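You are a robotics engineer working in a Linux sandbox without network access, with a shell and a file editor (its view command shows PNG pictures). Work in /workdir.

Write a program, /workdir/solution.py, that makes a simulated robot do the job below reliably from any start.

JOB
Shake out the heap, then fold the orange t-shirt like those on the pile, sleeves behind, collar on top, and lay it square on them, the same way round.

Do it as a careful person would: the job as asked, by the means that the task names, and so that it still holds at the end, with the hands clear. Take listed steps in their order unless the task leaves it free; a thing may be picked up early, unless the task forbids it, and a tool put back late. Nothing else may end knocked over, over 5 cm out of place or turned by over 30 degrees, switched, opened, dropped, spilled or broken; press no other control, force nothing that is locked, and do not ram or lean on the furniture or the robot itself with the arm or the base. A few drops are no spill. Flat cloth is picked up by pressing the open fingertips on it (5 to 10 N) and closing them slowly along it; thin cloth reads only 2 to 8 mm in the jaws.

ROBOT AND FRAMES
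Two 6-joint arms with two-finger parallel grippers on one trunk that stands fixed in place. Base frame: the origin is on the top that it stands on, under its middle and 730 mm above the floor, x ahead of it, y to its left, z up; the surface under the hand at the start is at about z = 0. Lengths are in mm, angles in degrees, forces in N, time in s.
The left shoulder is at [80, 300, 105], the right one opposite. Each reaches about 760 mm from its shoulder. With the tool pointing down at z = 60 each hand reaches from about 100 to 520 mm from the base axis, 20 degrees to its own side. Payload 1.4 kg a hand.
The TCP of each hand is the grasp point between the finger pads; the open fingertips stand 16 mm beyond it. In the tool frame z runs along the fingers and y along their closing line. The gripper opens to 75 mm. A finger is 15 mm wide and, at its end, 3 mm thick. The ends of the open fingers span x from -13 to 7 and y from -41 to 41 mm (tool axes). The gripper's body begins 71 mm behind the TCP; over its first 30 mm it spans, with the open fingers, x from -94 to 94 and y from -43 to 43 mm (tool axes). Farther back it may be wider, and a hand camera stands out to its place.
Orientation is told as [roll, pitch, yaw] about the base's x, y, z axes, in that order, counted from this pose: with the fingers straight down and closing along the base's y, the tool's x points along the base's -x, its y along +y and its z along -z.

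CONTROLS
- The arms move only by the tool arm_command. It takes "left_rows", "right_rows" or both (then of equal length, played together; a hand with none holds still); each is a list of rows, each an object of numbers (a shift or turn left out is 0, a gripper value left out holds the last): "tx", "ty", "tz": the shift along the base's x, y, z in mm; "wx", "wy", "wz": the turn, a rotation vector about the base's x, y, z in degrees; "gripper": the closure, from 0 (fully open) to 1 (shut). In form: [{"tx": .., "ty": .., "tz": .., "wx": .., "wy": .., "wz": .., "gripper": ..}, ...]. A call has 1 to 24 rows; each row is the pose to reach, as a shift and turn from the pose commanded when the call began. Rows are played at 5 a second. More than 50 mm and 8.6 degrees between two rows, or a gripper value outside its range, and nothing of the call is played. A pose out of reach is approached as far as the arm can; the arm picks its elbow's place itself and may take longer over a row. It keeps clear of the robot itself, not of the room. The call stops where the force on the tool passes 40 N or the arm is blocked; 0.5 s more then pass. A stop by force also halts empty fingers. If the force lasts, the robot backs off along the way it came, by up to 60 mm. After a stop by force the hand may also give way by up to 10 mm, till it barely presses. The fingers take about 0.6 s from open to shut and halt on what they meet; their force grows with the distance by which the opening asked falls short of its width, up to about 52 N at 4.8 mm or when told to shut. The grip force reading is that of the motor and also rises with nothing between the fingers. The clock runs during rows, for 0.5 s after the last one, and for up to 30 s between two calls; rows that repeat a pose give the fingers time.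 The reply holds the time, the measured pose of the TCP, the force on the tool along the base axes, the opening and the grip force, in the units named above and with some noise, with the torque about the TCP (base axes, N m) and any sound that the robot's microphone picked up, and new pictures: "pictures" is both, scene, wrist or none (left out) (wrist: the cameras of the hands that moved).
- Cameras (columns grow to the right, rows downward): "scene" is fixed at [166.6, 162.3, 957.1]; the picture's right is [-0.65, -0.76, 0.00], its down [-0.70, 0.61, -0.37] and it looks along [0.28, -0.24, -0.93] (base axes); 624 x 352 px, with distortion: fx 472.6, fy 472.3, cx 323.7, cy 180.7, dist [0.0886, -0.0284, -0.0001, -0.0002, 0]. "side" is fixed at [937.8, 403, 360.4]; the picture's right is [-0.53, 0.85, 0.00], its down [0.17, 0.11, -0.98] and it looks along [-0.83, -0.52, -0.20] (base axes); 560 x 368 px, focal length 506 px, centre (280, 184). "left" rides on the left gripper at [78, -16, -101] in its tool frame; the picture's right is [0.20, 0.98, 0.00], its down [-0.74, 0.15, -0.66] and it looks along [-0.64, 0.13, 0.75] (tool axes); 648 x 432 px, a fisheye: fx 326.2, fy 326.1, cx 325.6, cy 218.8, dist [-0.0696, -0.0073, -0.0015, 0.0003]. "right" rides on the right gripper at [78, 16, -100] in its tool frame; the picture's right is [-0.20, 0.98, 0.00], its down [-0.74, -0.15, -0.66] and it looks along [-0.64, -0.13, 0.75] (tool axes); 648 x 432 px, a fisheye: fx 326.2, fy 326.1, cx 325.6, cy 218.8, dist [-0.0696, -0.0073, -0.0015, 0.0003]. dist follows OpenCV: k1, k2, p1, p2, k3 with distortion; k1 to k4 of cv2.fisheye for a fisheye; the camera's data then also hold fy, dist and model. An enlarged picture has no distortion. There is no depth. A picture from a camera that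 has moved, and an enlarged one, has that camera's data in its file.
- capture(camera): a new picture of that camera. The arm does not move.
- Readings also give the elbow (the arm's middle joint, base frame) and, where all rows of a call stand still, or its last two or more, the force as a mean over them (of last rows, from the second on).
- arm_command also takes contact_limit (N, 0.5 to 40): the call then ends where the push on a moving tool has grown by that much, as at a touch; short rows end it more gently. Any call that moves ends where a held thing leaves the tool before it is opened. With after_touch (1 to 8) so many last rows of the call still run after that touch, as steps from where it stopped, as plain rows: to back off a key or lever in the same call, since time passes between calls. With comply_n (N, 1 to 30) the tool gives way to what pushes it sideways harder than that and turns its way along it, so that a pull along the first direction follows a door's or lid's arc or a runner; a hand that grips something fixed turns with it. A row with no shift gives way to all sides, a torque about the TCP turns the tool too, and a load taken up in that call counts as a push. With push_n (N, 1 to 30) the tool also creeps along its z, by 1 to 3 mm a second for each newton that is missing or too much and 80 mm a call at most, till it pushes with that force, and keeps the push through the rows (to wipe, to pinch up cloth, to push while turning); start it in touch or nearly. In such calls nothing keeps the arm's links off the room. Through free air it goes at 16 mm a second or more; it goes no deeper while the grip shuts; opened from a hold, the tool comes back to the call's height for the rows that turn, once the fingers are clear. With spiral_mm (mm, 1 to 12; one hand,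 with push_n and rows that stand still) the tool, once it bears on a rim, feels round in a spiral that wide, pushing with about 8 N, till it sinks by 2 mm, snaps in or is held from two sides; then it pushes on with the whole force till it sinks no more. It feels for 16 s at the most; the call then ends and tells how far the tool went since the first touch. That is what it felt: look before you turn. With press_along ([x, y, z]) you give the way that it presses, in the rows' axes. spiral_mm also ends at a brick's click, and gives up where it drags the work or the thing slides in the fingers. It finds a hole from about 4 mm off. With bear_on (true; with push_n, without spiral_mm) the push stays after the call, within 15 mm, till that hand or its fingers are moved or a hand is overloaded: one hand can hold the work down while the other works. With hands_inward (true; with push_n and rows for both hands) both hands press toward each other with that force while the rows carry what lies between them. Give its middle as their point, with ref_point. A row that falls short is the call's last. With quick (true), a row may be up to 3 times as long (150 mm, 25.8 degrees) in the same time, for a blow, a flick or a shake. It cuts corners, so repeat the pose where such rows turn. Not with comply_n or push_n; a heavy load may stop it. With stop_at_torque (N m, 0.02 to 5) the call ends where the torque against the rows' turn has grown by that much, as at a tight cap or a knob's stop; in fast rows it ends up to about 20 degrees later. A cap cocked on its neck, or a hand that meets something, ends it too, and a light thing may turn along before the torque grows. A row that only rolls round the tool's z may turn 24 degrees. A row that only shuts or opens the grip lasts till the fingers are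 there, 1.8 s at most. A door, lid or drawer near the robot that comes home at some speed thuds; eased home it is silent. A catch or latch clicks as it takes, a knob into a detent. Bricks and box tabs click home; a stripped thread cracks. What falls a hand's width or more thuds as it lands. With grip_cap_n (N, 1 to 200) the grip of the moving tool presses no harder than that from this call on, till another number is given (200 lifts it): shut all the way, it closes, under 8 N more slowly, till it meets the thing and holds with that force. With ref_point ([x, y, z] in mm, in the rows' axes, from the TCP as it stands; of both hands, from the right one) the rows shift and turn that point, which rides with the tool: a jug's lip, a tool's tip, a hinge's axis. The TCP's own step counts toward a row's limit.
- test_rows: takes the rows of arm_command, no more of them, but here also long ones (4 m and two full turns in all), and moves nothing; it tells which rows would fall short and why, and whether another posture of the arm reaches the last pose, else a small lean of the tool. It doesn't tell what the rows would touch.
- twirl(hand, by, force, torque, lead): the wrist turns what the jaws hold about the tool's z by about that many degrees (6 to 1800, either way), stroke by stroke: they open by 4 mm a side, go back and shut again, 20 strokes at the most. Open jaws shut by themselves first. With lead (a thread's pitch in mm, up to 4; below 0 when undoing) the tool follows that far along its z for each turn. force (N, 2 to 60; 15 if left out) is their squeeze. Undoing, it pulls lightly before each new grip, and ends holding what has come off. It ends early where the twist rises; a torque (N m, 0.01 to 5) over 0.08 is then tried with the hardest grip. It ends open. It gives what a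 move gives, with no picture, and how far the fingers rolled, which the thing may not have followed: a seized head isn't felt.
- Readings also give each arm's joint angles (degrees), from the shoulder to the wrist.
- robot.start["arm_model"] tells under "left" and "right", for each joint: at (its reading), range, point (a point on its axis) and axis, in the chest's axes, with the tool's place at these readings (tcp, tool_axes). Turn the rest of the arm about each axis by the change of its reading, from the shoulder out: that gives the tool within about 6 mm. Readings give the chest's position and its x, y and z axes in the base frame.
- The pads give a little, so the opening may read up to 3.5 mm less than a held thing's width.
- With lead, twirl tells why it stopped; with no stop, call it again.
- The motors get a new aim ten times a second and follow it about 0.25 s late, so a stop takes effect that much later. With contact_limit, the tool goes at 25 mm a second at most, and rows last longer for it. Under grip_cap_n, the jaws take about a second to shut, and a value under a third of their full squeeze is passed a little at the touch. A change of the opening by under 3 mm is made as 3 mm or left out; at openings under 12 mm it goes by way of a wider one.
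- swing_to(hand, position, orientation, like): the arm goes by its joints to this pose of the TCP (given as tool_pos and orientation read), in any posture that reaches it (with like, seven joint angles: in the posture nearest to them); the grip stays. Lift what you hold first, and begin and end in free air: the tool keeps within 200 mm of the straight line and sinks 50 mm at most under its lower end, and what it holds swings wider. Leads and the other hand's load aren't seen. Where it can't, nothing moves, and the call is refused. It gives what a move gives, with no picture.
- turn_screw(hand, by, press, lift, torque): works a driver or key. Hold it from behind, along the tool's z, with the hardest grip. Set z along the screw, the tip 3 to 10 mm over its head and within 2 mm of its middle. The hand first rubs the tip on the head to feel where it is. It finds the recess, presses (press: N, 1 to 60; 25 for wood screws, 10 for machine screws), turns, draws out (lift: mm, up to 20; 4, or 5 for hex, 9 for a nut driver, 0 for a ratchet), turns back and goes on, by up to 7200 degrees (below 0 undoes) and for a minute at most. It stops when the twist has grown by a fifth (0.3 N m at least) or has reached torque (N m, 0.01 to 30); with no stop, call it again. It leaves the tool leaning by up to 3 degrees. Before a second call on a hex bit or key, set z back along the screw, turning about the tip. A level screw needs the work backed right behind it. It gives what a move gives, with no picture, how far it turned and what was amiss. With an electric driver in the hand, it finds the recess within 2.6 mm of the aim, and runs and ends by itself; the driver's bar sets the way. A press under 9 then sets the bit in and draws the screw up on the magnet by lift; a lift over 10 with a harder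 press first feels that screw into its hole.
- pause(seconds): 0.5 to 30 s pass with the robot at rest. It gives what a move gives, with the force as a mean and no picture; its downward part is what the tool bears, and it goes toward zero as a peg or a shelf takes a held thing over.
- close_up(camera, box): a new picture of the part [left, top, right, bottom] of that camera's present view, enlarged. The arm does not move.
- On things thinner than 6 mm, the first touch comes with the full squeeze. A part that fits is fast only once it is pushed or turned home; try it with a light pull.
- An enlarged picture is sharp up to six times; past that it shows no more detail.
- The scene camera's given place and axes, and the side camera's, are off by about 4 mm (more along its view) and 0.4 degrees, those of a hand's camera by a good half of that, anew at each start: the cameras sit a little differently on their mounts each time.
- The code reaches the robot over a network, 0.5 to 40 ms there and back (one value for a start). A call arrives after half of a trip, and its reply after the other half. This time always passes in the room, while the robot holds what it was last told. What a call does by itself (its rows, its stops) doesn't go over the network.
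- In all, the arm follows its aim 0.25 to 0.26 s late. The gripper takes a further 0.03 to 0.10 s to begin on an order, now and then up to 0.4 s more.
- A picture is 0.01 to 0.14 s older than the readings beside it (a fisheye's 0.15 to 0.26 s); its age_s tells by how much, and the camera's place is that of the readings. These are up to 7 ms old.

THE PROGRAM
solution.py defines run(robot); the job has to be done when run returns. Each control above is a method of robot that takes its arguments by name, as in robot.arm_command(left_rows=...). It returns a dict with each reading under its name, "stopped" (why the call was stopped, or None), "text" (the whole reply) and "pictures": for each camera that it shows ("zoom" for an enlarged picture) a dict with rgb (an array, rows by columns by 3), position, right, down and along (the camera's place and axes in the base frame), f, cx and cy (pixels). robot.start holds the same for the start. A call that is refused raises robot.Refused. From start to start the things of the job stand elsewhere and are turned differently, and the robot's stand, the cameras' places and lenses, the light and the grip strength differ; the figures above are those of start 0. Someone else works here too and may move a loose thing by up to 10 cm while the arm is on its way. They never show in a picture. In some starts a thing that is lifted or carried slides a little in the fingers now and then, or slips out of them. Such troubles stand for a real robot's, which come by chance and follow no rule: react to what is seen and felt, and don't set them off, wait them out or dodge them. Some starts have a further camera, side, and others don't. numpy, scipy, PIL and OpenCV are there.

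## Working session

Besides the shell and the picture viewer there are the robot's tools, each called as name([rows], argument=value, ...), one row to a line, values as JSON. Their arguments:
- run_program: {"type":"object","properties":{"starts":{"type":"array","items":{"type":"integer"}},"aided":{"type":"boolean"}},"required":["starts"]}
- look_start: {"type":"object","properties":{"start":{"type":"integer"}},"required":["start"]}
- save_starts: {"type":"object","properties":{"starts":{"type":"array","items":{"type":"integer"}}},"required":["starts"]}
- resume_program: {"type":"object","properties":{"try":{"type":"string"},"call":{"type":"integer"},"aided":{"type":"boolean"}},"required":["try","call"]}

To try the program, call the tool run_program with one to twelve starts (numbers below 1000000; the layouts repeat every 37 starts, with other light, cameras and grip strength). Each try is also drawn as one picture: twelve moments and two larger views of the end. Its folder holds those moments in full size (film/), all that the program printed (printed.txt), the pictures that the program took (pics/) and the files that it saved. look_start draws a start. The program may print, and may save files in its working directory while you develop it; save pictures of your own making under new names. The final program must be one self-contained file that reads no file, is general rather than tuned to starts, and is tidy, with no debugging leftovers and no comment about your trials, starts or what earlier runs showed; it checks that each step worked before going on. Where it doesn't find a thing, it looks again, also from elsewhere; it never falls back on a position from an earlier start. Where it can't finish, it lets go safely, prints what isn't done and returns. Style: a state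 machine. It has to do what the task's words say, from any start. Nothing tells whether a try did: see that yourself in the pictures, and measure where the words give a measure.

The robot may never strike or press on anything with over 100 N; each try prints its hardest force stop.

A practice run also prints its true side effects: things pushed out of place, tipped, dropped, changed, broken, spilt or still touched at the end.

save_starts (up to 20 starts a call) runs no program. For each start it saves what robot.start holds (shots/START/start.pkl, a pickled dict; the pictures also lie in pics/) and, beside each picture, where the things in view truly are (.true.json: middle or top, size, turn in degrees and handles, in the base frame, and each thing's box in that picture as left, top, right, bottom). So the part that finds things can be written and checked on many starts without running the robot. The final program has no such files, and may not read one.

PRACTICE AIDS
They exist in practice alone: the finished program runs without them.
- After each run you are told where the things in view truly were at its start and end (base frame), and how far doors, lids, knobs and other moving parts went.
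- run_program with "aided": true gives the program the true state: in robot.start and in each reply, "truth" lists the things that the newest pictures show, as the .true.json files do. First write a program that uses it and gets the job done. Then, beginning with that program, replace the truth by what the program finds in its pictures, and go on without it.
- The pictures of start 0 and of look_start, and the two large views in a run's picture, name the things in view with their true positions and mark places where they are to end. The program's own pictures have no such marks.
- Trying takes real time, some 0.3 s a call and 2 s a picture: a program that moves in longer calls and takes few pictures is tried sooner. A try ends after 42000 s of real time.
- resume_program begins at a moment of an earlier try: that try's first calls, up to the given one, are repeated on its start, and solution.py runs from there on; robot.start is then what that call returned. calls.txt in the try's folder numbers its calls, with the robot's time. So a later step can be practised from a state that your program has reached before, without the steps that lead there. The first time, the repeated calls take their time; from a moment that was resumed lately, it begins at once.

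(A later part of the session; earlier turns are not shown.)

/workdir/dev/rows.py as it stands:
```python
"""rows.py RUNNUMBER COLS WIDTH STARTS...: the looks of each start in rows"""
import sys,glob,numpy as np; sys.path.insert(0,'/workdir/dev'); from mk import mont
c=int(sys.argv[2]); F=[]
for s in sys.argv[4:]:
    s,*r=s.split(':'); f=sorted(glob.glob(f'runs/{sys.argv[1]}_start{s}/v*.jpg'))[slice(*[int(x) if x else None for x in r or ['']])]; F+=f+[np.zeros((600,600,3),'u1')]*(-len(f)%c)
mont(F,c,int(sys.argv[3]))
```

```bash
cd /workdir; cat dev/src/h_fold.py dev/src/j_job.py
```

```text
# ---------------------------------------------------------------- folding

def arc(start, end, height):
    phase = np.linspace(0.0, np.pi, 9)
    share = 0.35 * (1.0 - np.cos(phase)) + 0.3 * phase / np.pi
    return between([start, end], share) + np.outer(height * np.sin(phase), UP)


def next_tuck(body):
    """The point to fold in next, in the body's frame: both sides at the hem, then the sleeves."""
    for stretch, side in itertools.product(((42.0, 50.0), (ARMPIT, np.inf)), (1, -1)):
        tip = body.outermost(side, *stretch)
        if side * tip[1] > HALF_STRIP + 32.0:
            return tip
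    return None


def plan_tuck(hands, body, tip):
    """A plan to turn a point of the edge over the fold line. The strip tapers, as its ends widen when they hang."""
    side, beyond = np.sign(tip[1]), tip[0] - WAIST
    inward, line, strokes = -side * heading(body.frame.bearing + 90.0), HALF_WAIST - TAPER * abs(beyond), []
    for inset in np.arange(10.0, 60.0, 8.0) + 4.0 * min(hands.misses, 2):
        start, radius = body.frame.place(tip) + inset * inward, abs(tip[1]) - inset - line
        end = body.frame.place([tip[0] - 2.0 * TAPER * radius * np.sign(beyond), side * (line - radius + 2.0)])
        if hands.table.grid.sample(hands.table.room, start - 20.0 * inward) > -4.0:
            stroke = Stroke(arc(at_height(start, 2.0), at_height(end, 15.0), max(0.8 * radius, 15.0)), angle(inward),
                            opening=40.0, wipe=at_height(20.0 * inward, 0.0))
            strokes += [replace(stroke, leeway=30.0, slant=np.linspace(15.0 * (not hands.misses), -25.0, 9)), stroke]
    return hands.plan_either(*strokes[:4])


def plan_double(hands, body):
    """A plan to take the strip by its shoulders and lay them on the hem, which turns it face up."""
    frame, wipe = body.frame, at_height(-30.0 * heading(body.frame.bearing), 3.0)
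    for inset, span in itertools.product((14.0, 28.0, 42.0, 56.0, 76.0), (132.0, 148.0)):
        asides = np.array([span, -span]) / 2
        along = body.sight.reach(frame, [60.0, -60.0]).min() - inset - 5.0 * min(hands.misses, 2)
        points = at_height(frame.place(np.c_[[along] * 2, asides]), 3.0)
        end = at_height(frame.place([2.0 * body.length - LENGTH - along + 24.0, 0.0]), 26.0)
        strokes = abreast(points, arc(points.mean(0), end, 160.0 - 0.8 * inset), np.full(9, frame.bearing), span,
                          toe_in=130.0, leeway=45.0, opening=46.0, wipe=wipe)
        if plan := hands.table.grid.sample(hands.table.inland, points).min() > 22.0 and hands.plan(strokes):
            return plan
    return None


# ---------------------------------------------------------------- stacking

HOLD_BACK, HANGING = 22.0, 186.0    # how far behind its fold the packet is held, and how much then hangs down
# How the held fold is raised off the table and laid down again: ahead and up.
RAISING = HANGING * np.array([[0, 0], [0.06, 0.25], [0.22, 0.56], [0.42, 0.84], [0.5, 1.1], [0.35, 1.6]])
LAYING = HANGING * np.array([[-0.96, 1.45], [-0.96, 1.2], [-0.93, 0.98], [-0.84, 0.83], [-0.67, 0.68], [-0.46, 0.52],
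                             [-0.24, 0.36], [-0.07, 0.21], [0.0, 0.11]])


def upright(frame, profile, floor):
    """A way in the upright plane along a frame."""
    return at_height(frame.place(profile * [1.0, 0.0]), floor + profile[:, 1])


def plan_carry(hands, packet, pile):
    """A plan for both hands to take the packet by the ends of its fold and lay it on the pile."""
    sides = [packet.frame.ahead(HOLD_BACK).turned(deg) for deg in (-90.0, 90.0)]
    inset = 12.0 + 4.0 * min(hands.misses, 2)
    points = at_height([side.place([packet.sight.reach(side, [0.0])[0] - inset, 0.0]) for side in sides], 3.0)
    raised = upright(Frame(points.mean(0)[:2], packet.frame.bearing), RAISING, 3.0)
    for leeway, run in itertools.product((15.0, 45.0), HANGING - np.array([0.0, 35.0, 60.0])):
        laid = upright(pile.ahead(104.0 - HOLD_BACK), np.maximum(LAYING, -run), PILE_TOP)
        way = np.vstack([raised, np.linspace(raised[-1], laid[0], 4)[1:-1], laid])
        facings = np.interp(np.arange(len(way)), [5, 8], [facing_of(points), pile.bearing])
        strokes = abreast(points, way, facings, norm(points[0] - points[1]), toe_in=90.0, slant=10.0, leeway=leeway,
                          opening=50.0)
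        for stroke in strokes.values():
            stroke.wipe = at_height(-24.0 * heading(stroke.across[-1]), 0.0)
        if plan := hands.plan(strokes):
            return plan
    return None


def plan_ferry(hands, packet, pile):
    """A plan for one hand to take the packet behind its fold and swing it round its own foot to the pile."""
    hand, plans = min(HANDS, key=lambda h: norm(pile.origin - NOMINAL[h].foot[:2])), []
    raised, laid = upright(packet.frame.ahead(28.0), RAISING, 3.0), upright(pile.ahead(84.0), LAYING, PILE_TOP)
    laid[-1, 2] = PILE_TOP + 8.0
    for swing, rounds in itertools.product(swings(hand, raised[-1], laid[0]), (0.0, 360.0)):
        way = np.vstack([raised, swing, laid])
        turning = (pile.bearing + 180.0 - packet.frame.bearing) % 360.0 - rounds
        across = packet.frame.bearing + 90.0 + np.interp(np.arange(len(way)), [5, 13], [0.0, turning])
        plans.append(hands.plan({hand: Stroke(way, across, 5.0, opening=JAWS, press=9.0, smooths=True)}))
    return min(filter(None, plans), key=cost_of, default=None)


def plan_tug(hands, stacked):
    """A plan to draw out the corner that falls shortest of its place, or two such; None if none does."""
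    lacks, strokes = stacked.lacks(), []
    for i in np.argsort(-norm(lacks))[:(norm(lacks) > max(10.0, 0.5 * norm(lacks).max())).sum()]:
        start, way = stacked.corners[i] - 14.0 * CORNERS[i], stacked.pile.bearing + angle(lacks[i])
        places = stacked.pile.place(np.linspace(start, start + lacks[i], 5))
        strokes.append(Stroke(at_height(places, PILE_TOP + np.array([4.0, 16.0, 20.0, 18.0, 14.0])), way, 45.0,
                              wipe=at_height(10.0 * heading(way), 6.0)))
    both = (hands.plan(dict(zip(HANDS, pair))) for pair in itertools.permutations(strokes[:2], 2))
    return min(filter(None, both), key=cost_of, default=None) or hands.plan_either(*strokes)


# ---------------------------------------------------------------- the job

HEM_SPAN = 283.0


class State(Enum):
    SURVEY = "the things have not been found"
    SHAKE_OUT = "the shirt is not shaken out flat"
    FOLD_SIDES = "the shirt's sides are not folded in"
    FOLD_IN_HALF = "the shirt is not folded in half"
    STACK = "the shirt is not on the pile"
    SQUARE_UP = "the shirt does not lie neatly on the pile"
    LEFT_UNTIDY = "the shirt is folded and on the pile, but not neatly"
    DONE = "nothing is left to do"


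# How often each state may be gone through.
PATIENCE = {State.SURVEY: 9, State.SHAKE_OUT: 70, State.FOLD_SIDES: 70, State.FOLD_IN_HALF: 14, State.STACK: 12,
            State.SQUARE_UP: 60}


class Hold(Enum):
    """What the shirt was held by when it was last laid down."""
    NONE, TIPS, HEM, HEM_TO_SWAP = range(4)


class Job:
    """The state machine. Each state looks at what the last one left, acts at most once and names the next state."""

    def __init__(self, robot):
        self.rig, self.table = Rig(robot), Table()
        self.eyes, self.hands = Eyes(self.rig), Hands(self.rig, self.table)
        self.visits = dict.fromkeys(State, 0)
        self.around = None          # points round the place where the shirt should be
        self.sight = None           # the last look, if nothing has been touched since
        self.pile = self.body = None
        self.hold, self.lane, self.held_ends = Hold.NONE, None, None
        self.hem_holds = self.flat_lays = self.tucks = self.tugs = 0    # in a row
        self.rounds = 0

    # The states

    def survey(self):
        views = []
        for hand in HANDS:
            views += self.eyes.survey(hand, jitter=2.0 * (self.visits[State.SURVEY] - 1))
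            if calibrate(self.rig, hand, views) < 8:
                raise Setback("a camera does not find the robot's feet")
        self.eyes.learn_colours(views)
        mosaic = self.table.chart(self.eyes, views)
        shirt, pile = (self.table.grid.outline((mosaic.share(colour) > 0.6) & (self.table.inland > 0))
                       for colour in (is_orange, is_blue))
        if shirt is None or pile is None:
            raise Setback("the shirt or the pile is not in sight")
        self.around, self.pile = shirt, find_pile(self.eyes, pile)
        return State.SHAKE_OUT

    def shake_out(self):
        sight = self.look()
        if self.table.has_changed(sight) and self.visits[State.SURVEY] < 4:
            return State.SURVEY
        if self.hold is Hold.HEM_TO_SWAP and self.spread_by_hem(self.held_corners(sight)[::-1]):
            return State.SHAKE_OUT
        if hem := self.find_hem(sight):
            self.body, self.tucks = trace_body(sight, sight.midline(hem, 30.0, 190.0)), 0
            if self.ready_to_fold():
                return State.FOLD_SIDES
            by_hem = self.hem_holds < (4 if self.body.sleeve_reach() > 24.0 else 2)
            if self.turn_face_down(sight, hem) if by_hem else self.spread_by_sleeves():
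                return State.SHAKE_OUT
        if not self.spread_by_tips(sight, self.tip_pairs(sight)):
            self.fetch(sight)
        return State.SHAKE_OUT

    def fold_sides(self):
        self.body = trace_body(self.look(5.0), self.body.frame)
        if not self.body.is_stretched() or self.tucks > 8:
            return State.SHAKE_OUT
        tip = next_tuck(self.body)
        if tip is None:
            return State.FOLD_IN_HALF
        plan = plan_tuck(self.hands, self.body, tip)
        self.hold, self.hem_holds, self.flat_lays = Hold.NONE, 0, 0
        if not plan:
            return State.SHAKE_OUT
        self.tucks += 1
        self.make(plan, GENTLE)
        return State.FOLD_SIDES

    def fold_in_half(self):
        self.body = trace_body(self.look(5.0), self.body.frame)
        plan = self.body.is_strip() and plan_double(self.hands, self.body)
        if not plan:
            return State.SHAKE_OUT
        self.make(plan, CARRYING)
        self.around = self.body.frame.ahead(WAIST / 2).place(CORNERS * FOLDED_HALF)
        return State.STACK

    def stack(self):
        packet = trace_packet(self.look(10.0), self.body.frame.ahead(WAIST).turned(180.0))
        if not packet.is_sound():
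            return State.SHAKE_OUT
        self.look_at_pile()
        plan = plan_carry(self.hands, packet, self.pile) or plan_ferry(self.hands, packet, self.pile)
        if not plan:
            self.table.awkward_lanes.append(self.lane)
            return State.SHAKE_OUT
        self.around = np.vstack([self.around, self.pile.place(CORNERS * FOLDED_HALF)])
        self.make(plan, CARRYING, len(LAYING) - 1)
        self.rounds, self.tugs = self.rounds + 1, 0
        return State.SQUARE_UP

    def square_up(self):
        stacked = inspect_pile(self.eyes, self.pile)
        self.around = stacked.sight.outline
        if moved := follow_pile(stacked.sight.mosaic, self.pile):
            self.pile = moved
        if moved or not stacked.is_folded():
            return State.SHAKE_OUT
        if plan := stacked.flaw() > 0.76 + 0.03 * self.tugs and self.tugs < 7 and plan_tug(self.hands, stacked):
            self.tugs += 1
            self.make(plan, CREEP)
            return State.SQUARE_UP
        if stacked.flaw() < min(0.84 + 0.06 * self.rounds, 1.0):
            return State.DONE
        can_redo = all(self.visits[state] < 0.8 * limit for state, limit in PATIENCE.items())
        return State.SHAKE_OUT if can_redo else State.LEFT_UNTIDY

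    # Their parts

    def look_at_pile(self):
        before, self.pile = self.pile, find_pile(self.eyes, self.pile.place(CORNERS * FOLDED_HALF))
        if norm(self.pile.origin - before.origin) > 30.0:
            self.survey()

    def look(self, z=3.0):
        self.sight = self.sight or look_at_shirt(self.eyes, self.around, z)
        self.around = self.sight.outline
        return self.sight

    def make(self, plan, pace, landing=0):
        self.sight = None
        self.hands.pinch(plan)
        self.hands.carry(plan, pace, landing)

    def find_hem(self, sight):
        """The hem's frame or None. It is expected where it was held or hung lowest; elsewhere it has to fit better."""
        searches = [(None, 6.0)]
        if self.hold in (Hold.HEM, Hold.TIPS):
            held = Frame(self.held_ends.mean(0), self.lane.bearing)
            searches.insert(0, (held if self.hold is Hold.HEM else held.ahead(300.0).turned(180.0), 10.5))
        for near, tolerance in searches:
            hem, misfit = sight.find(HEM_END, near)
            if misfit < tolerance:
                return hem
        return None

    def ready_to_fold(self):
        body = self.body
        trunk = body.frame.place(Grid([[20.0, -125.0], [body.length - 50.0, 125.0]], 0.0, 10.0).points)
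        flat = body.is_stretched() and body.sight.grid.sample(body.sight.depth, trunk).min() > -8.0
        if not flat or body.sight.shows_print():
            return False
        self.flat_lays += 1
        if body.sleeve_reach() < 24.0 / self.flat_lays or body.length < LENGTH - 8.0 - 8.0 * self.flat_lays:
            return False
        clear = self.table.grid.sample(self.table.room, trunk).min() > 0.0
        tucks = (plan_tuck(self.hands, body, cuff) for cuff in body.cuffs())
        if clear and plan_double(self.hands, body) and all(tucks):
            return True
        if self.hold is Hold.HEM:
            self.table.awkward_lanes.append(self.lane)
        return False

    def pinch_place(self, sight, tip, radius=36.0):
        """A place for a pinch near a point of the outline, with the height of what bears it; NaN if that is unsure."""
        point = sight.within(tip, radius)
        on_pile = np.clip(self.pile.local(point), 22.0 - FOLDED_HALF, FOLDED_HALF - 22.0)
        if norm(self.pile.place(on_pile) - point) < 30.0:
            return at_height(self.pile.place(on_pile), PILE_TOP)
        distances = norm(sight.points - point) + 1000.0 * (self.table.grid.sample(self.table.room, sight.points) < 12.0)
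        return at_height(sight.points[distances.argmin()], 0.0 if distances.min() < 45.0 else np.nan)

    def held_corners(self, sight):
        outward = unit(self.held_ends - self.held_ends.mean(0)) - 0.6 * heading(self.lane.bearing)
        return np.array([self.pinch_place(sight, sight.tip_near(*pair), 32.0) for pair in zip(self.held_ends, outward)])

    def tip_pairs(self, sight):
        """What hung lowest with each point held before, and then the pairs of tips that lie farthest apart."""
        pairs = sorted(itertools.combinations(sight.tips(), 2), key=lambda pair: -norm(pair[0] - pair[1]))
        if self.hold is not Hold.TIPS:
            return pairs
        lowest = sight.outline[(sight.outline @ heading(self.lane.bearing)).argmax()]
        return [(lowest, sight.tip_near(end, end - sight.points.mean(0))) for end in self.held_ends] + pairs

    def lay(self, hold, plan, lane, newer_first=HANDS):
        self.sight, self.lane = None, lane
        self.hands.pinch(plan)
        self.hold = Hold.NONE
        self.around = [lane.place(hand, 460.0, out, 0.0)[:2] for hand in HANDS for out in (0.0, 390.0)]
        if hold is Hold.HEM_TO_SWAP:
            self.hands.carry(plan, 60.0)
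        else:
            spread(self.hands, plan, lane, HEM_SPAN if hold is Hold.HEM else 520.0, hold is Hold.HEM)
        self.hold, self.held_ends = hold, np.array([self.hands.tip(hand)[:2] for hand in newer_first])

    def turn_face_down(self, sight, hem):
        """Hold the hem so that the shirt comes to lie face down, or else prepare that hold."""
        corners = np.array([self.pinch_place(sight, sight.nearest(hem.place([-5.0, side * 160.0])), 32.0)
                            for side in ((-1, 1) if sight.shows_print() else (1, -1))])
        if self.spread_by_hem(corners):
            return True
        if not sight.shows_print() and self.body.length < LENGTH - 45.0:
            return self.spread_by_hem(corners[::-1])
        if found := plan_swap(self.hands, corners[::-1]):
            self.hem_holds = 0
            self.lay(Hold.HEM_TO_SWAP, *found)
        return bool(found)

    def spread_by_hem(self, corners):
        if found := self.hands.misses < 3 and plan_spread(self.hands, corners, HEM_SPAN, FLAT_SHAPE):
            self.lay(Hold.HEM, *found)
            self.hem_holds += 1
        return bool(found)

    def spread_by_sleeves(self):
        return self.spread_by_tips(self.body.sight, [self.body.frame.place(self.body.cuffs(ARMPIT + 50.0))])

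    def spread_by_tips(self, sight, pairs):
        for pair in pairs[self.hands.misses // 2:][:10]:
            points = np.array([self.pinch_place(sight, tip) for tip in pair])
            order = min((1, -1), key=lambda o: abs(facing_of(points[::o])))
            apart = norm(points[0] - points[1])
            if found := apart > 110.0 and plan_spread(self.hands, points[::order], max(380.0, apart), LOOSE_SHAPE):
                self.hem_holds = 0
                self.lay(Hold.TIPS, *found, HANDS[::order])
                return True
        return False

    def fetch(self, sight):
        lane = next(find_lanes(self.table, 380.0, LOOSE_SHAPE))
        for tip in self.rig.random.permutation(sight.outline)[:20]:
            point = self.pinch_place(sight, tip, 50.0)
            hand = min(HANDS, key=lambda h: abs(norm(point[:2] - NOMINAL[h].foot[:2]) - 300.0))
            if plan := plan_fetch(self.hands, hand, point, lane):
                self.hold = Hold.NONE
                self.around = np.vstack([self.around, plan[hand].stroke.way[-7:, :2]])
                self.make(plan, 70.0)
                return
        raise Setback("the shirt is out of reach")

    def run(self):
        steps = {State.SURVEY: self.survey, State.SHAKE_OUT: self.shake_out, State.FOLD_SIDES: self.fold_sides,
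                 State.FOLD_IN_HALF: self.fold_in_half, State.STACK: self.stack, State.SQUARE_UP: self.square_up}
        state = State.SURVEY
        while self.visits[state] < PATIENCE.get(state, 0):
            self.visits[state] += 1
            try:
                state = steps[state]()
                self.hands.misses = 0
            except Setback as setback:
                print(f"Looking again, because {setback}.")
                self.sight = None
                with suppress(Setback):
                    self.hands.set_down()
                self.hands.misses += 1
        with suppress(Setback):
            self.rig.park()
        if state is not State.DONE:
            print(f"Not done: {state.value}.")


def run(robot):
    Job(robot).run()
```

```bash
cd /workdir; cat dev/hook.py dev/trace.py dev/x1.py dev/x2.py dev/gl.py dev/m1.py dev/m2.py; cat dev/sum.py dev/r.sh
```

```text
# ======== DEV HOOKS
import builtins, pickle, time, traceback, os
LOG = open('log.txt', 'w')
np.set_printoptions(precision=1, suppress=True, linewidth=220, legacy='1.25')
def log(*a): builtins.print(*a, file=LOG, flush=True)
def R0(x): return np.round(np.asarray(x, float)).astype(int).tolist()
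class Spy:
    def __init__(s, robot):
        s.r = robot; s.start = robot.start; s.Refused = robot.Refused; s.n = 0; s.t = robot.start['time_s']; s.t0 = time.time(); s.truth = {}; s.note(robot.start)
    def note(s, r):
        for t in r.get('truth', []) or []: s.truth[t['name']] = t
    def __getattr__(s, name):
        def call(**kw):
            if time.time() - s.t0 > CAP + 400: raise Halt('hard cap')
            r = getattr(s.r, name)(**kw); s.n += 1; s.note(r)
            if name == 'arm_command':
                odd = [l for l in r['text'].split('\n') if not l.startswith(('left_', 'right_', 'chest', 'time_s')) and 'joints allow' not in l and 'stops so far' not in l]
                log('  #%d t=%.1f (+%.1f, %d rows, real %.0f)' % (s.n, r['time_s'], r['time_s'] - s.t, len(kw.get('left_rows') or kw.get('right_rows')), time.time() - s.t0),
                    *['%s %s F%s w%.1f' % (h[0], R0(r[h + '_tool_pos']), R0(r[h + '_contact_force']), r[h + '_width']) for h in HANDS], ('STOPPED %s' % r['stopped']) if r['stopped'] else '', ('ODD %s' % odd) if odd else '')
            s.t = r.get('time_s', s.t)
            return r
        return call
def pack(views): return [(v.hand, cv2.imencode('.jpg', v.rgb[..., ::-1], [1, 97, cv2.IMWRITE_JPEG_SAMPLING_FACTOR, cv2.IMWRITE_JPEG_SAMPLING_FACTOR_444])[1], v.joints) for v in views]
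def top(im): return np.ascontiguousarray(np.swapaxes(im, 0, 1)[::-1, ::-1, ::-1]).clip(0, 255).astype('u1')
def errors_of(rig): return {h: a.errors for h, a in rig.arms.items()}
NLOOK = [0]
def save_sight(robot, eyes, sight, tag='', marks=(), lines=()):
    n = NLOOK[0]; NLOOK[0] += 1; t = robot.truth.get('orange t-shirt')
    log('LOOK', n, tag, 'call', robot.n, 'area %.0f' % sight.area, t and {k: R0(t[k]) if k != 'lies_open' else t[k] for k in ('own_corners', 'neck', 'top_z', 'lies_open') if k in t})
    pickle.dump(dict(views=pack(sight.mosaic.views), outline=sight.outline, truth=dict(robot.truth), errors=errors_of(eyes.rig), colour=eyes.table_colour, tag=tag, call=robot.n), open('look%02d.pkl' % n, 'wb'))
    im = (np.exp(sight.mosaic.tint) * [140, 168, 146] * sight.mosaic.seen[..., None]).clip(0, 255).astype('u1')
    for l in lines: cv2.polylines(im, [(sight.grid.cells(l) * 8).astype('i4')], False, (255, 255, 255), 1, 16, 3)
    for i, m in enumerate(marks): cv2.circle(im, tuple(sight.grid.cells(m).astype(int).tolist()), 4, ((0, 0, 255), (0, 255, 0), (0, 0, 0))[min(i, 2)], -1)
    c = sight.grid.cells((sight.outline.min(0) + sight.outline.max(0)) / 2); im = top(cv2.getRectSubPix(im, (300, 300), tuple(np.round(c) + .5)))
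    cv2.putText(im, tag, (3, 294), 0, 0.42, (0, 0, 0), 1, 16); cv2.imwrite('v%02d.jpg' % n, im, [1, 93])
def resumed(robot):
    import zlib, base64
    S = pickle.loads(zlib.decompress(base64.b85decode(STATE)))
    robot.start = dict(robot.start, pictures=S['pictures']); robot.truth = {**S['truth'], **robot.truth}
    rig = Rig(robot); rig.cameras = {h: Camera(dict(S['pose'], pictures=S['pictures']), h) for h in HANDS}; rig.arms = {h: Arm(h, np.array(e)) for h, e in S['errors'].items()}; eyes = Eyes(rig); eyes.table_colour = {h: np.array(c) for h, c in S['colour'].items()}
    rig.opening = {h: 0.0 if rig.width(h) < 15 else rig.width(h) for h in HANDS}
    table = Table(); table.__dict__.update({k: np.frombuffer(v, 'i2').reshape(table.grid.shape).astype(bool if k == 'bare' else float) for k, v in S['table'].items()})
    return rig, eyes, table, Hands(rig, table)
NSNAP = [0]
def snap(robot, cams=('scene', 'side')):
    for c in cams:
        try: cv2.imwrite('p%02d_%s.jpg' % (NSNAP[0], c), robot.capture(camera=c)['pictures'][c]['rgb'][..., ::-1])
        except Exception: pass
    NSNAP[0] += 1
def att(r, i):
    k = np.nanargmin(np.abs(r.choices[i] - r.postures[i]).sum(1)); return (int(wrap(TWIST[k] - 90, 180)), int(LEAN[k]), int(ROLL[k]))
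def brief(plan): return plan and [(h[0], att(r, 2), att(r, -4), round(float(r.cost), 1)) for h, r in plan.items()]
class Halt(Exception): pass
CAP = 600; SPY = [None]
def flush_look(): pass
def run(robot):
    SPY[0] = robot = Spy(robot)
    try: main(robot)
    except Halt as e: log('HALT', e)
    except Exception: log(traceback.format_exc())
    flush_look()
# ======== tracing of the real job
TAG = ['']; PEND = []
def flush_look(marks=(), lines=(), tag=''):
    if PEND:
        eyes, s, call, extra = PEND.pop(); n, SPY[0].n = SPY[0].n, call
        save_sight(SPY[0], eyes, s, '%d #%d %s %s' % (NLOOK[0], call, TAG[0], tag), marks, list(lines) + extra); SPY[0].n = n
def wrapped(owner, name):
    def deco(f):
        old = owner[name] if isinstance(owner, dict) else getattr(owner, name)
        def new(*a, **k): return f(old, *a, **k)
        owner.__setitem__(name, new) if isinstance(owner, dict) else setattr(owner, name, new)
    return deco
@wrapped(globals(), 'look_at_shirt')
def _(old, eyes, around, z=3.0, colour=is_orange):
    flush_look(); s = old(eyes, around, z, colour)
    if colour is is_orange: PEND.append((eyes, s, SPY[0].n, []))
    return s
@wrapped(globals(), 'find_pile')
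def _(old, *a):
    f = old(*a); p = SPY[0].truth.get('folded blue t-shirt')
    log('PILE', R0(f.origin), round(f.bearing, 1), p and ('truth at', R0(f.local(p['centre'])), round(wrap(p['yaw'] - 90 - f.bearing), 1))); return f
@wrapped(globals(), 'trace_body')
def _(old, *a):
    b = old(*a); log('BODY', R0(b.frame.origin), round(b.frame.bearing), 'len %.0f k %.1f' % (b.length, b.collar_misfit), R0(b.edges(1)[::2]), R0(b.edges(-1)[::2]))
    if PEND: PEND[0][3].extend(b.frame.place([[0, k], [b.length, k]]) for k in (HALF_STRIP, -HALF_STRIP))
    return b
@wrapped(Hands, 'pinch')
def _(old, self, plan, *a):
    flush_look([o.stroke.way[0] for o in plan.values()]); log('PINCH', brief(plan)); return old(self, plan, *a)
@wrapped(Table, 'chart')
def _(old, self, eyes, views):
    m = old(self, eyes, views); robot = SPY[0]
    pickle.dump(dict(start=dict(robot.start), views=pack(views), truth=dict(robot.truth), errors=errors_of(eyes.rig), colour=eyes.table_colour, table={k: v for k, v in self.__dict__.items() if isinstance(v, np.ndarray)}), open('survey.pkl', 'wb'))
    return m
@wrapped(Mosaic, '__init__')
def _(old, self, eyes, views, *a): self.views = list(views); old(self, eyes, views, *a)
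@wrapped(globals(), 'trace_packet')
def _(old, *a):
    p = old(*a); log('PACKET', R0(p.frame.origin), round(p.frame.bearing, 1), R0([p.length, p.width]), 'fill %.2f' % (p.sight.area / p.length / p.width)); return p
@wrapped(globals(), 'inspect_pile')
def _(old, eyes, pile):
    flush_look(); k = old(eyes, pile); PEND.append((eyes, k.sight, SPY[0].n, [pile.place((CORNERS * FOLDED_HALF)[[0, 1, 2, 3, 0]])])); T = SPY[0].truth.get('orange t-shirt')
    log('OVERHANG far,left,near,right', R0(k.overhang), 'b', R0(k.bulges), 'skew %.0f fill %.2f collar %.0f %.1f flaw %.2f' % (k.skew, k.fill, k.collar_aside, k.collar_misfit, k.flaw()), k.is_folded(), T and T['top_z']); log('LACKS', R0(k.lacks()), T and (R0(np.c_[pile.local(np.array(T['own_corners'])), np.array(T['own_corners'])[:, 2]]), R0(pile.local(T['neck'])))); return k
@wrapped(Hands, 'plan_onward')
def _(old, self, ways, across=0.0, **m):
    r = old(self, ways, across, **m)
    if 'wipe' in m: log('LAYDOWN span %.0f' % norm(ways['left'][0] - ways['right'][0]), R0((ways['left'][-1] + ways['right'][-1]) / 2), 'run %.0f' % norm((ways['left'][0] - ways['left'][-1])[:2]), 'pull %.0f' % ((self.rig.lag('left') - self.rig.lag('right'))[:2] @ heading(across + 90.)), bool(r))
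    return r
def traced(name):
    @wrapped(Job, name)
    def _(old, self, *a):
        if not a:
            if time.time() - SPY[0].t0 > CAP: raise Halt('time')
        TAG[0] = name; t0 = time.process_time()
        try: r = old(self, *a)
        except Setback as e: log('SETBACK', name, e); raise
        if not a and r.name.lower() != name: log('STATE', name, '->', r.name, 'call', SPY[0].n, 't %.0f real %.0f cpu %.1f' % (SPY[0].t, time.time() - SPY[0].t0, time.process_time() - t0))
        return r
for _n in 'survey shake_out fold_sides fold_in_half stack square_up turn_face_down spread_by_hem spread_by_tips fetch'.split(): traced(_n)
def main(robot): Job(robot).run()
CAP = 5800
@wrapped(Job, 'square_up')
def _(old, self):
    r = old(self)
    if r is not State.SQUARE_UP: snap(SPY[0])
    if r is State.SHAKE_OUT and time.time() - SPY[0].t0 > CAP - 2200: raise Halt('checked')
    return r
CAP = 5000
@wrapped(Job, 'shake_out')
def _(old, self):
    if time.time() - SPY[0].t0 > 3300: raise Halt('slow')
    return old(self)
@wrapped(Job, 'square_up')
def _(old, self):
    TAG[0] = 'square_up'
    if self.pile.origin[0] < 250:
        r = old(self)
        if r is State.SQUARE_UP and self.tugs < 4: return r
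    else:
        k = inspect_pile(self.eyes, self.pile); snap(SPY[0], ('side',))
        toe = 90. * ((int(self.pile.origin[0] * 7) + self.hands.misses) % 2); log('NOTE toe', toe)
        if self.hands.misses < 2 and (plan := plan_relay(self.hands, k, toe)): self.make(plan, CARRYING, 5)
    inspect_pile(self.eyes, self.pile); snap(SPY[0]); raise Halt('checked')
def job_of(robot, pile, body=None, around=None):
    rig, eyes, table, hands = resumed(robot); j = Job.__new__(Job); r0 = robot.start
    j.__init__(robot); j.rig, j.eyes, j.table, j.hands = rig, eyes, table, hands
    j.pile = Frame(np.array(pile[:2], float), pile[2])
    if body:
        f = Frame(np.array(body[:2], float), body[2]); j.around = f.place([[0, 100], [0, -100], [420, 100], [420, -100]]); j.body = trace_body(j.look(5.), f); j.tucks = 1
    return j
def end_at(s, f, v, way):
    L = f.local(s.outline); sel = abs(L[:, 1] - v) < 4; return s.outline[sel][(way * L[sel, 0]).argmax()]
def carry_snap(robot, hands, plan, cuts, pace):
    hands.pinch(plan)
    for a, b in zip([3] + cuts, cuts + [-3]):
        hands.advance(plan, slice(a, b), pace); hands.check_hold(plan); snap(robot, ('side',))
    log('WIDTHS', [hands.rig.width(h) for h in plan]); hands.let_go(plan)
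def final(robot, j):
    inspect_pile(j.eyes, j.pile); snap(robot)

def zoom(robot, xyz, cam='side', half=110):
    P = robot.capture(camera=cam)['pictures'][cam]; d = np.array(xyz) - P['position']; u, v = np.array([d @ P['right'], d @ P['down']]) / (d @ P['along']) * P['f'] + [P['cx'], P['cy']]
    h, w = P['rgb'].shape[:2]; u = int(np.clip(u, half, w - 1 - half)); v = int(np.clip(v, half, h - 1 - half))
    cv2.imwrite('p%02d_z.jpg' % NSNAP[0], robot.close_up(camera=cam, box=[u - half, v - half, u + half, v + half])['pictures']['zoom']['rgb'][..., ::-1]); NSNAP[0] += 1
def film(robot, j, plan, cuts, pace, pause=None):
    H = j.hands; j.sight = None; H.pinch(plan); at = lambda: np.mean([H.tip(h) for h in plan], 0) * [1, 1, .7]; zoom(robot, at())
    for a, b in zip([3] + cuts, cuts + [-3]):
        H.advance(plan, slice(a, b), pace)
        if b == pause: H.rig.stay(3)
        H.check_hold(plan); zoom(robot, at())
    log('WIDTHS', [H.rig.width(h) for h in plan]); H.let_go(plan); zoom(robot, at() * [1, 1, .3])

def main(robot):
    if robot.start['time_s'] < 1: return Job(robot).run()
    j = job_of(robot, (438, 165, 10))
    k = inspect_pile(j.eyes, j.pile); zoom(robot, at_height(j.pile.origin, 60.))
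    film(robot, j, plan_relay(j.hands, k), [5, 8, 11], CARRYING, 8)
    inspect_pile(j.eyes, j.pile); zoom(robot, at_height(j.pile.origin, 60.))
"""sum.py RUNNUMBER: one line of steps for each start"""
import sys,glob,re
for f in sorted(glob.glob(f'/workdir/runs/{sys.argv[1]}_*/log.txt'),key=lambda f:int(re.search(r'start(\d+)',f)[1])):
    o=[]; t=''
    for l in open(f):
        if l.startswith('LOOK'):
            m=re.match(r'LOOK (\d+) \d+ #\d+ (\w*)',l); o.append(m[1]+{'spread_by_tips':'t','spread_by_hem':'H','fold_sides':'s','fold_hem':'D','fold_in_half':'D','stack':'P','square_up':'C','ferry':'Y','fetch':'F'}.get(m[2],m[2][:4]))
        elif l.startswith('SETBACK'): o.append('!'+re.sub(r'a move ended early: |stopped in |; the comm.*|a hand is ','',' '.join(l.split()[2:]))[:60]+'!')
        elif l.startswith(('PACKET','OVERHANG','HALT','NOTE')): o.append('<'+l.strip().replace('far,left,near,right','')+'>')
        elif 'Error' in l: o.append(l.strip())
        elif l.startswith('  #'): m=re.search(r't=(\d+).*real (\d+)',l); t=f't{m[1]} r{m[2]}'
    print(re.search(r'start(\d+)',f)[1]+':',*o,t)
# r.sh [cols width]: log and pictures of the last run
d=$(ls -d runs/* | tail -1); date; echo $d; cut -c1-220 $d/log.txt | grep -v "^  #" ; grep -E "STOPPED|ODD" $d/log.txt | cut -c1-300; python3 dev/mk.py ${1:-4} ${2:-420} $d/*.jpg
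```

```bash
cd /workdir; ls runs/045_start0 | head -100; grep -v "^  #" runs/045_start0/log.txt | cut -c1-260 | head -40; grep -n "" runs/045_start0/log.txt | sed -n 40,125p | cut -c1-250
```

```text
calls.txt
film
film.png
log.txt
look00.pkl
look01.pkl
look02.pkl
look03.pkl
pics
printed.txt
solution.py
survey.pkl
v00.jpg
v01.jpg
v02.jpg
v03.jpg
PILE [432, 170] 18.3 ('truth at', [-1, -1], -0.3)
STATE survey -> SHAKE_OUT call 80 t 89 real 91 cpu 4.1
LOOK 0 0 #88 spread_by_tips  call 88 area 26408 {'own_corners': [[386, -284, 2], [380, -221, 1], [374, -143, 1], [458, -262, 1]], 'neck': [379, -210, 51], 'top_z': 102, 'lies_open': 0.2}
PINCH [('r', (-15, 10, 0), (-15, -10, 0), 5.1), ('l', (0, -20, 0), (0, 0, 0), 5.7)]
LAYDOWN span 451 [230, -240, 10] run 450 pull 5 True
LOOK 1 1 #112 spread_by_tips  call 112 area 68576 {'own_corners': [[389, -435, 16], [419, -165, 3], [142, -61, 13], [442, -273, 1]], 'neck': [282, -115, 2], 'top_z': 35, 'lies_open': 0.47}
PINCH [('l', (30, -30, 0), (30, 10, 0), 7.7), ('r', (-15, 0, 0), (-15, 0, 0), 4.6)]
LAYDOWN span 336 [230, -240, 10] run 450 pull -0 True
BODY [490, -109] -147 len 308 k 3.5 [94, 161, 170, 163, 156, 147, 135] [133, 137, 106, 122, 135, 147, 159]
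LOOK 2 2 #131 spread_by_hem  call 131 area 86736 {'own_corners': [[325, -324, 32], [173, -106, 15], [422, -17, 10], [389, -320, 1]], 'neck': [520, -229, 2], 'top_z': 37, 'lies_open': 0.6}
PINCH [('l', (0, -10, 0), (0, -10, -15), 6.4), ('r', (0, 0, 0), (0, -20, 0), 5.6)]
LAYDOWN span 283 [240, -320, 10] run 450 pull 7 True
LOOK 3 3 #146 spread_by_tips  call 146 area 123136 {'own_corners': [[631, -230, 2], [444, -64, 2], [159, -190, 12], [403, -397, 1]], 'neck': [250, -430, 6], 'top_z': 34, 'lies_open': 0.84}
PINCH [('r', (15, -40, 0), (15, -20, 0), 9.7), ('l', (30, 30, 0), (15, 0, 0), 9.1)]
LAYDOWN span 507 [220, -220, 10] run 450 pull 14 True
SETBACK shake_out a shirt is not where it was
SETBACK shake_out a shirt is not where it was
SETBACK shake_out a shirt is not where it was
SETBACK shake_out a shirt is not where it was
SETBACK shake_out a shirt is not where it was
SETBACK shake_out a shirt is not where it was
SETBACK shake_out a shirt is not where it was
SETBACK shake_out a shirt is not where it was
SETBACK shake_out a shirt is not where it was
SETBACK shake_out a shirt is not where it was
SETBACK shake_out a shirt is not where it was
SETBACK shake_out a shirt is not where it was
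SETBACK shake_out a shirt is not where it was
SETBACK shake_out a shirt is not where it was
SETBACK shake_out a shirt is not where it was
SETBACK shake_out a shirt is not where it was
SETBACK shake_out a shirt is not where it was
SETBACK shake_out a shirt is not where it was
SETBACK shake_out a shirt is not where it was
SETBACK shake_out a shirt is not where it was
SETBACK shake_out a shirt is not where it was
SETBACK shake_out a shirt is not where it was
SETBACK shake_out a shirt is not where it was
SETBACK shake_out a shirt is not where it was
SETBACK shake_out a shirt is not where it was
40:  #75 t=82.3 (+2.6, 10 rows, real 85) l [412, 162, 220] F[2, 0, 2] w0.0 r [176, -506, 342] F[1, 0, 0] w0.0  
41:  #76 t=84.0 (+1.7, 6 rows, real 86) l [401, 142, 268] F[1, -1, 1] w0.0 r [176, -506, 342] F[0, 0, 0] w0.0  
42:  #78 t=86.8 (+2.8, 11 rows, real 88) l [490, 223, 233] F[2, -1, 2] w0.0 r [176, -506, 342] F[0, 0, 0] w0.0  
43:  #79 t=88.8 (+2.0, 7 rows, real 89) l [559, 311, 283] F[1, 1, 1] w0.0 r [176, -506, 342] F[0, 0, 0] w0.0  
44:PILE [432, 170] 18.3 ('truth at', [-1, -1], -0.3)
45:STATE survey -> SHAKE_OUT call 80 t 89 real 91 cpu 4.1
46:  #81 t=91.7 (+2.9, 10 rows, real 92) l [268, 503, 339] F[1, 0, 2] w0.0 r [336, -213, 269] F[-1, -1, -1] w0.0  
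47:  #82 t=93.2 (+1.5, 5 rows, real 94) l [179, 505, 344] F[0, 0, 0] w0.0 r [288, -93, 250] F[0, 0, 1] w0.0  
48:  #84 t=96.0 (+2.8, 11 rows, real 96) l [179, 505, 344] F[0, 0, 0] w0.0 r [399, -218, 212] F[1, 1, 2] w0.0  
49:  #85 t=98.3 (+2.3, 9 rows, real 97) l [179, 505, 344] F[0, 1, 0] w0.0 r [492, -396, 254] F[1, 0, 1] w0.0  
50:  #87 t=99.9 (+1.6, 5 rows, real 99) l [179, 505, 344] F[0, 0, 0] w0.0 r [443, -276, 250] F[1, -1, 1] w0.0  
51:LOOK 0 0 #88 spread_by_tips  call 88 area 26408 {'own_corners': [[386, -284, 2], [380, -221, 1], [374, -143, 1], [458, -262, 1]], 'neck': [379, -210, 51], 'top_z': 102, 'lies_open': 0.2}
52:PINCH [('r', (-15, 10, 0), (-15, -10, 0), 5.1), ('l', (0, -20, 0), (0, 0, 0), 5.7)]
53:  #89 t=106.9 (+7.0, 24 rows, real 149) l [368, -145, 24] F[3, -4, 4] w44.8 r [408, -318, 16] F[2, -1, 5] w44.8  
54:  #90 t=109.0 (+2.1, 8 rows, real 202) l [364, -146, 22] F[1, -2, 8] w4.5 r [401, -316, 16] F[0, -1, 8] w3.8  
55:  #91 t=109.8 (+0.8, 1 rows, real 222) l [366, -147, 25] F[-4, 4, -1] w4.2 r [403, -314, 17] F[-2, 1, 1] w3.8  
56:  #92 t=112.8 (+3.0, 12 rows, real 295) l [423, -46, 497] F[-1, 1, -4] w3.8 r [499, -207, 479] F[2, 0, 2] w3.5  
57:  #93 t=113.6 (+0.8, 1 rows, real 311) l [418, -31, 496] F[2, -2, 4] w3.8 r [503, -219, 483] F[-2, 0, -2] w3.5  
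58:  #94 t=114.4 (+0.8, 1 rows, real 325) l [411, -14, 497] F[1, -2, 4] w3.8 r [512, -235, 482] F[-2, 1, -4] w3.5  
59:  #95 t=115.3 (+0.9, 1 rows, real 340) l [405, 1, 496] F[0, 0, -2] w3.8 r [519, -250, 483] F[-1, 1, -3] w3.5  
60:  #96 t=116.1 (+0.8, 1 rows, real 354) l [396, 18, 497] F[1, -2, 2] w3.8 r [525, -265, 485] F[-3, 2, -4] w3.5  
61:  #97 t=116.9 (+0.8, 1 rows, real 367) l [390, 34, 497] F[0, -2, 2] w3.8 r [533, -282, 486] F[-2, 1, -2] w3.5  
62:  #98 t=118.2 (+1.3, 3 rows, real 384) l [382, 50, 500] F[0, 1, -4] w3.8 r [543, -297, 480] F[2, 1, 1] w3.5  
63:  #99 t=119.0 (+0.8, 1 rows, real 394) l [376, 65, 496] F[1, -1, 3] w3.8 r [546, -308, 485] F[-1, 1, -2] w3.5  
64:  #100 t=120.2 (+1.2, 2 rows, real 409) l [371, 77, 495] F[1, -2, 2] w3.8 r [556, -317, 482] F[-2, 2, -1] w3.5  
65:  #101 t=121.0 (+0.8, 1 rows, real 422) l [365, 89, 495] F[3, -5, 3] w3.8 r [558, -321, 489] F[-3, 4, 0] w3.5  
66:LAYDOWN span 451 [230, -240, 10] run 450 pull 5 True
67:  #102 t=126.7 (+5.7, 24 rows, real 526) l [254, 6, 118] F[-1, 1, -1] w3.8 r [435, -380, 114] F[0, 1, 1] w3.5  
68:  #103 t=128.1 (+1.4, 4 rows, real 555) l [134, -47, 36] F[1, -2, 0] w3.8 r [323, -430, 27] F[2, 2, 1] w3.5  
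69:  #104 t=130.7 (+2.6, 9 rows, real 592) l [114, -43, 132] F[0, 2, 0] w28.0 r [300, -442, 125] F[-2, 0, -2] w27.6  
70:  #105 t=133.7 (+3.0, 12 rows, real 594) l [178, 505, 345] F[0, 1, 0] w0.0 r [418, -231, 470] F[-1, 0, -2] w0.0  
71:  #107 t=136.5 (+2.8, 11 rows, real 597) l [178, 505, 345] F[1, 1, 1] w0.0 r [424, -291, 253] F[2, 0, 1] w0.0  
72:  #108 t=138.4 (+1.9, 7 rows, real 599) l [178, 505, 345] F[0, 0, 1] w0.0 r [431, -288, 237] F[1, 0, 0] w0.0  
73:  #110 t=141.2 (+2.8, 10 rows, real 601) l [178, 505, 345] F[1, 0, 0] w0.0 r [316, -139, 189] F[-1, -1, -2] w0.0  
74:  #111 t=143.0 (+1.8, 6 rows, real 603) l [178, 505, 345] F[1, 0, 1] w0.0 r [303, -77, 227] F[0, 0, 0] w0.0  
75:LOOK 1 1 #112 spread_by_tips  call 112 area 68576 {'own_corners': [[389, -435, 16], [419, -165, 3], [142, -61, 13], [442, -273, 1]], 'neck': [282, -115, 2], 'top_z': 35, 'lies_open': 0.47}
76:PINCH [('l', (30, -30, 0), (30, 10, 0), 7.7), ('r', (-15, 0, 0), (-15, 0, 0), 4.6)]
77:  #113 t=149.1 (+6.1, 24 rows, real 630) l [404, -171, 25] F[0, 2, 5] w44.8 r [309, -437, 20] F[0, 0, 6] w44.4  
78:  #114 t=151.3 (+2.2, 8 rows, real 673) l [402, -173, 24] F[-1, 1, 9] w3.1 r [301, -434, 19] F[0, 2, 10] w6.3  
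79:  #115 t=152.5 (+1.2, 1 rows, real 703) l [404, -173, 27] F[0, -2, 1] w2.8 r [302, -435, 20] F[0, 1, 2] w3.8  
80:  #116 t=155.7 (+3.2, 12 rows, real 817) l [402, 0, 496] F[1, 0, 1] w2.8 r [518, -262, 480] F[2, 1, 3] w3.5  
81:  #117 t=156.9 (+1.2, 3 rows, real 877) l [394, 15, 499] F[-1, 0, -3] w2.8 r [523, -272, 481] F[0, 1, -1] w3.5  
82:  #118 t=157.7 (+0.8, 1 rows, real 909) l [389, 25, 496] F[2, -4, 3] w2.8 r [530, -280, 479] F[-2, 2, -2] w3.5  
83:  #119 t=158.5 (+0.8, 1 rows, real 920) l [383, 35, 494] F[2, -6, 3] w2.8 r [535, -283, 481] F[-4, 4, -5] w3.5  
84:LAYDOWN span 336 [230, -240, 10] run 450 pull -0 True
85:  #120 t=164.2 (+5.7, 24 rows, real 1009) l [297, -40, 139] F[2, -3, 1] w2.8 r [430, -330, 130] F[1, 2, 2] w3.5  
86:  #121 t=165.8 (+1.6, 5 rows, real 1034) l [160, -105, 39] F[2, -2, 1] w2.8 r [299, -389, 28] F[2, 2, 1] w3.5  
87:  #122 t=167.9 (+2.1, 7 rows, real 1056) l [134, -96, 136] F[0, 2, -2] w26.6 r [276, -403, 128] F[0, 0, -1] w27.6  
88:  #123 t=170.7 (+2.8, 11 rows, real 1058) l [316, 428, 307] F[2, 1, 2] w0.0 r [400, -264, 366] F[0, 0, -2] w0.0  
89:  #124 t=172.3 (+1.6, 5 rows, real 1059) l [180, 505, 341] F[1, 0, 0] w0.0 r [419, -236, 469] F[0, 1, -2] w0.0  
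90:  #126 t=175.1 (+2.8, 11 rows, real 1062) l [180, 505, 341] F[1, 0, 0] w0.0 r [423, -292, 252] F[-1, 0, -2] w0.0  
91:  #127 t=177.1 (+2.0, 7 rows, real 1063) l [180, 505, 341] F[0, 0, 1] w0.0 r [430, -288, 236] F[2, 1, 1] w0.0  
92:  #129 t=179.7 (+2.6, 10 rows, real 1065) l [180, 505, 341] F[1, 0, 0] w0.0 r [316, -140, 188] F[0, 0, -2] w0.0  
93:  #130 t=181.4 (+1.7, 6 rows, real 1066) l [180, 505, 341] F[1, 1, 0] w0.0 r [304, -76, 227] F[1, 0, 0] w0.0  
94:BODY [490, -109] -147 len 308 k 3.5 [94, 161, 170, 163, 156, 147, 135] [133, 137, 106, 122, 135, 147, 159]
95:LOOK 2 2 #131 spread_by_hem  call 131 area 86736 {'own_corners': [[325, -324, 32], [173, -106, 15], [422, -17, 10], [389, -320, 1]], 'neck': [520, -229, 2], 'top_z': 37, 'lies_open': 0.6}
96:PINCH [('l', (0, -10, 0), (0, -10, -15), 6.4), ('r', (0, 0, 0), (0, -20, 0), 5.6)]
97:  #132 t=188.7 (+7.3, 24 rows, real 1106) l [413, -21, 20] F[-1, 0, 5] w9.1 r [503, -274, 16] F[-2, 0, 6] w6.6  
98:  #133 t=189.9 (+1.2, 1 rows, real 1126) l [413, -21, 20] F[0, 1, 4] w4.5 r [504, -274, 16] F[0, -1, 7] w2.8  
99:  #134 t=190.7 (+0.8, 1 rows, real 1138) l [414, -22, 23] F[-3, 2, 0] w4.5 r [506, -272, 18] F[0, -1, 0] w2.8  
100:  #135 t=193.6 (+2.9, 12 rows, real 1178) l [417, -76, 495] F[-1, 1, -3] w4.5 r [529, -318, 480] F[1, 0, 0] w2.8  
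101:  #136 t=194.4 (+0.8, 1 rows, real 1190) l [414, -66, 492] F[1, -1, 2] w4.5 r [532, -332, 482] F[-1, 1, -2] w2.8  
102:LAYDOWN span 283 [240, -320, 10] run 450 pull 7 True
103:  #137 t=200.3 (+5.9, 24 rows, real 1302) l [521, -25, 416] F[2, -1, 1] w4.2 r [647, -286, 400] F[-3, 0, -2] w2.8  
104:  #138 t=205.2 (+4.9, 22 rows, real 1400) l [182, -188, 32] F[1, -2, 0] w4.2 r [302, -437, 24] F[1, 0, 0] w2.8  
105:  #139 t=208.2 (+3.0, 11 rows, real 1430) l [157, -194, 141] F[-1, 4, -3] w28.3 r [276, -446, 126] F[-1, 1, -1] w26.6  
106:  #140 t=211.0 (+2.8, 11 rows, real 1432) l [522, 95, 336] F[4, -1, 2] w0.0 r [178, -504, 341] F[0, 0, -1] w0.0  
107:  #142 t=213.6 (+2.6, 10 rows, real 1436) l [178, 503, 342] F[0, 0, 0] w0.0 r [292, -205, 344] F[2, -1, 0] w0.0  
108:  #144 t=216.4 (+2.8, 11 rows, real 1439) l [178, 503, 341] F[0, -1, 0] w0.0 r [380, -307, 229] F[1, 0, 2] w0.0  
109:  #145 t=218.1 (+1.7, 6 rows, real 1440) l [178, 503, 341] F[0, 0, 0] w0.0 r [429, -289, 238] F[1, 0, 0] w0.0  
110:LOOK 3 3 #146 spread_by_tips  call 146 area 123136 {'own_corners': [[631, -230, 2], [444, -64, 2], [159, -190, 12], [403, -397, 1]], 'neck': [250, -430, 6], 'top_z': 34, 'lies_open': 0.84}
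111:PINCH [('r', (15, -40, 0), (15, -20, 0), 9.7), ('l', (30, 30, 0), (15, 0, 0), 9.1)]
112:  #147 t=225.8 (+7.7, 24 rows, real 1468) l [167, -197, 29] F[1, -1, 3] w44.8 r [605, -237, 12] F[-2, 0, 1] w44.8  
113:  #148 t=228.3 (+2.5, 10 rows, real 1506) l [168, -200, 27] F[-2, 2, 6] w8.4 r [610, -235, 10] F[-3, 0, 7] w3.8  
114:  #149 t=229.7 (+1.4, 2 rows, real 1538) l [166, -201, 32] F[1, -1, 1] w3.8 r [609, -236, 13] F[0, -1, 0] w3.8  
115:  #150 t=233.7 (+4.0, 17 rows, real 1606) l [391, 77, 496] F[-1, 1, -2] w3.5 r [534, -334, 483] F[2, 0, 2] w3.5  
116:  #151 t=234.5 (+0.8, 1 rows, real 1618) l [385, 93, 497] F[2, -1, 2] w3.5 r [537, -347, 484] F[0, 2, 0] w3.5  
117:  #152 t=235.4 (+0.9, 1 rows, real 1629) l [381, 106, 496] F[2, -3, 0] w3.5 r [543, -358, 484] F[-4, 3, -4] w3.5  
118:  #153 t=236.3 (+0.9, 1 rows, real 1638) l [379, 111, 496] F[1, -2, 2] w3.5 r [544, -362, 486] F[-2, 2, -1] w3.5  
119:LAYDOWN span 507 [220, -220, 10] run 450 pull 14 True
120:  #154 t=241.9 (+5.6, 24 rows, real 1721) l [278, 56, 134] F[2, -2, 0] w3.5 r [436, -403, 130] F[2, 1, 1] w3.1  
121:  #155 t=243.5 (+1.6, 5 rows, real 1746) l [140, 9, 33] F[1, -2, 1] w3.5 r [300, -447, 25] F[2, 1, 1] w3.1  
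122:  #156 t=245.8 (+2.3, 8 rows, real 1777) l [114, 7, 132] F[1, -2, 1] w27.6 r [274, -456, 125] F[0, 0, -1] w26.9  
123:  #157 t=248.8 (+3.0, 12 rows, real 1809) l [521, 94, 338] F[-1, -1, -1] w1.8 r [177, -505, 339] F[1, 0, -1] w0.0  
124:  #159 t=251.4 (+2.6, 10 rows, real 1842) l [181, 503, 340] F[1, 0, 0] w1.8 r [485, -400, 251] F[1, 0, 0] w0.0  
125:  #161 t=253.4 (+2.0, 7 rows, real 1865) l [181, 503, 340] F[1, -1, 0] w1.8 r [302, -75, 234] F[1, 0, 1] w0.0  
```

```bash
cd /workdir; python3 dev/rows.py 045 6 300 0:0:6
```

```text
(no output)
```

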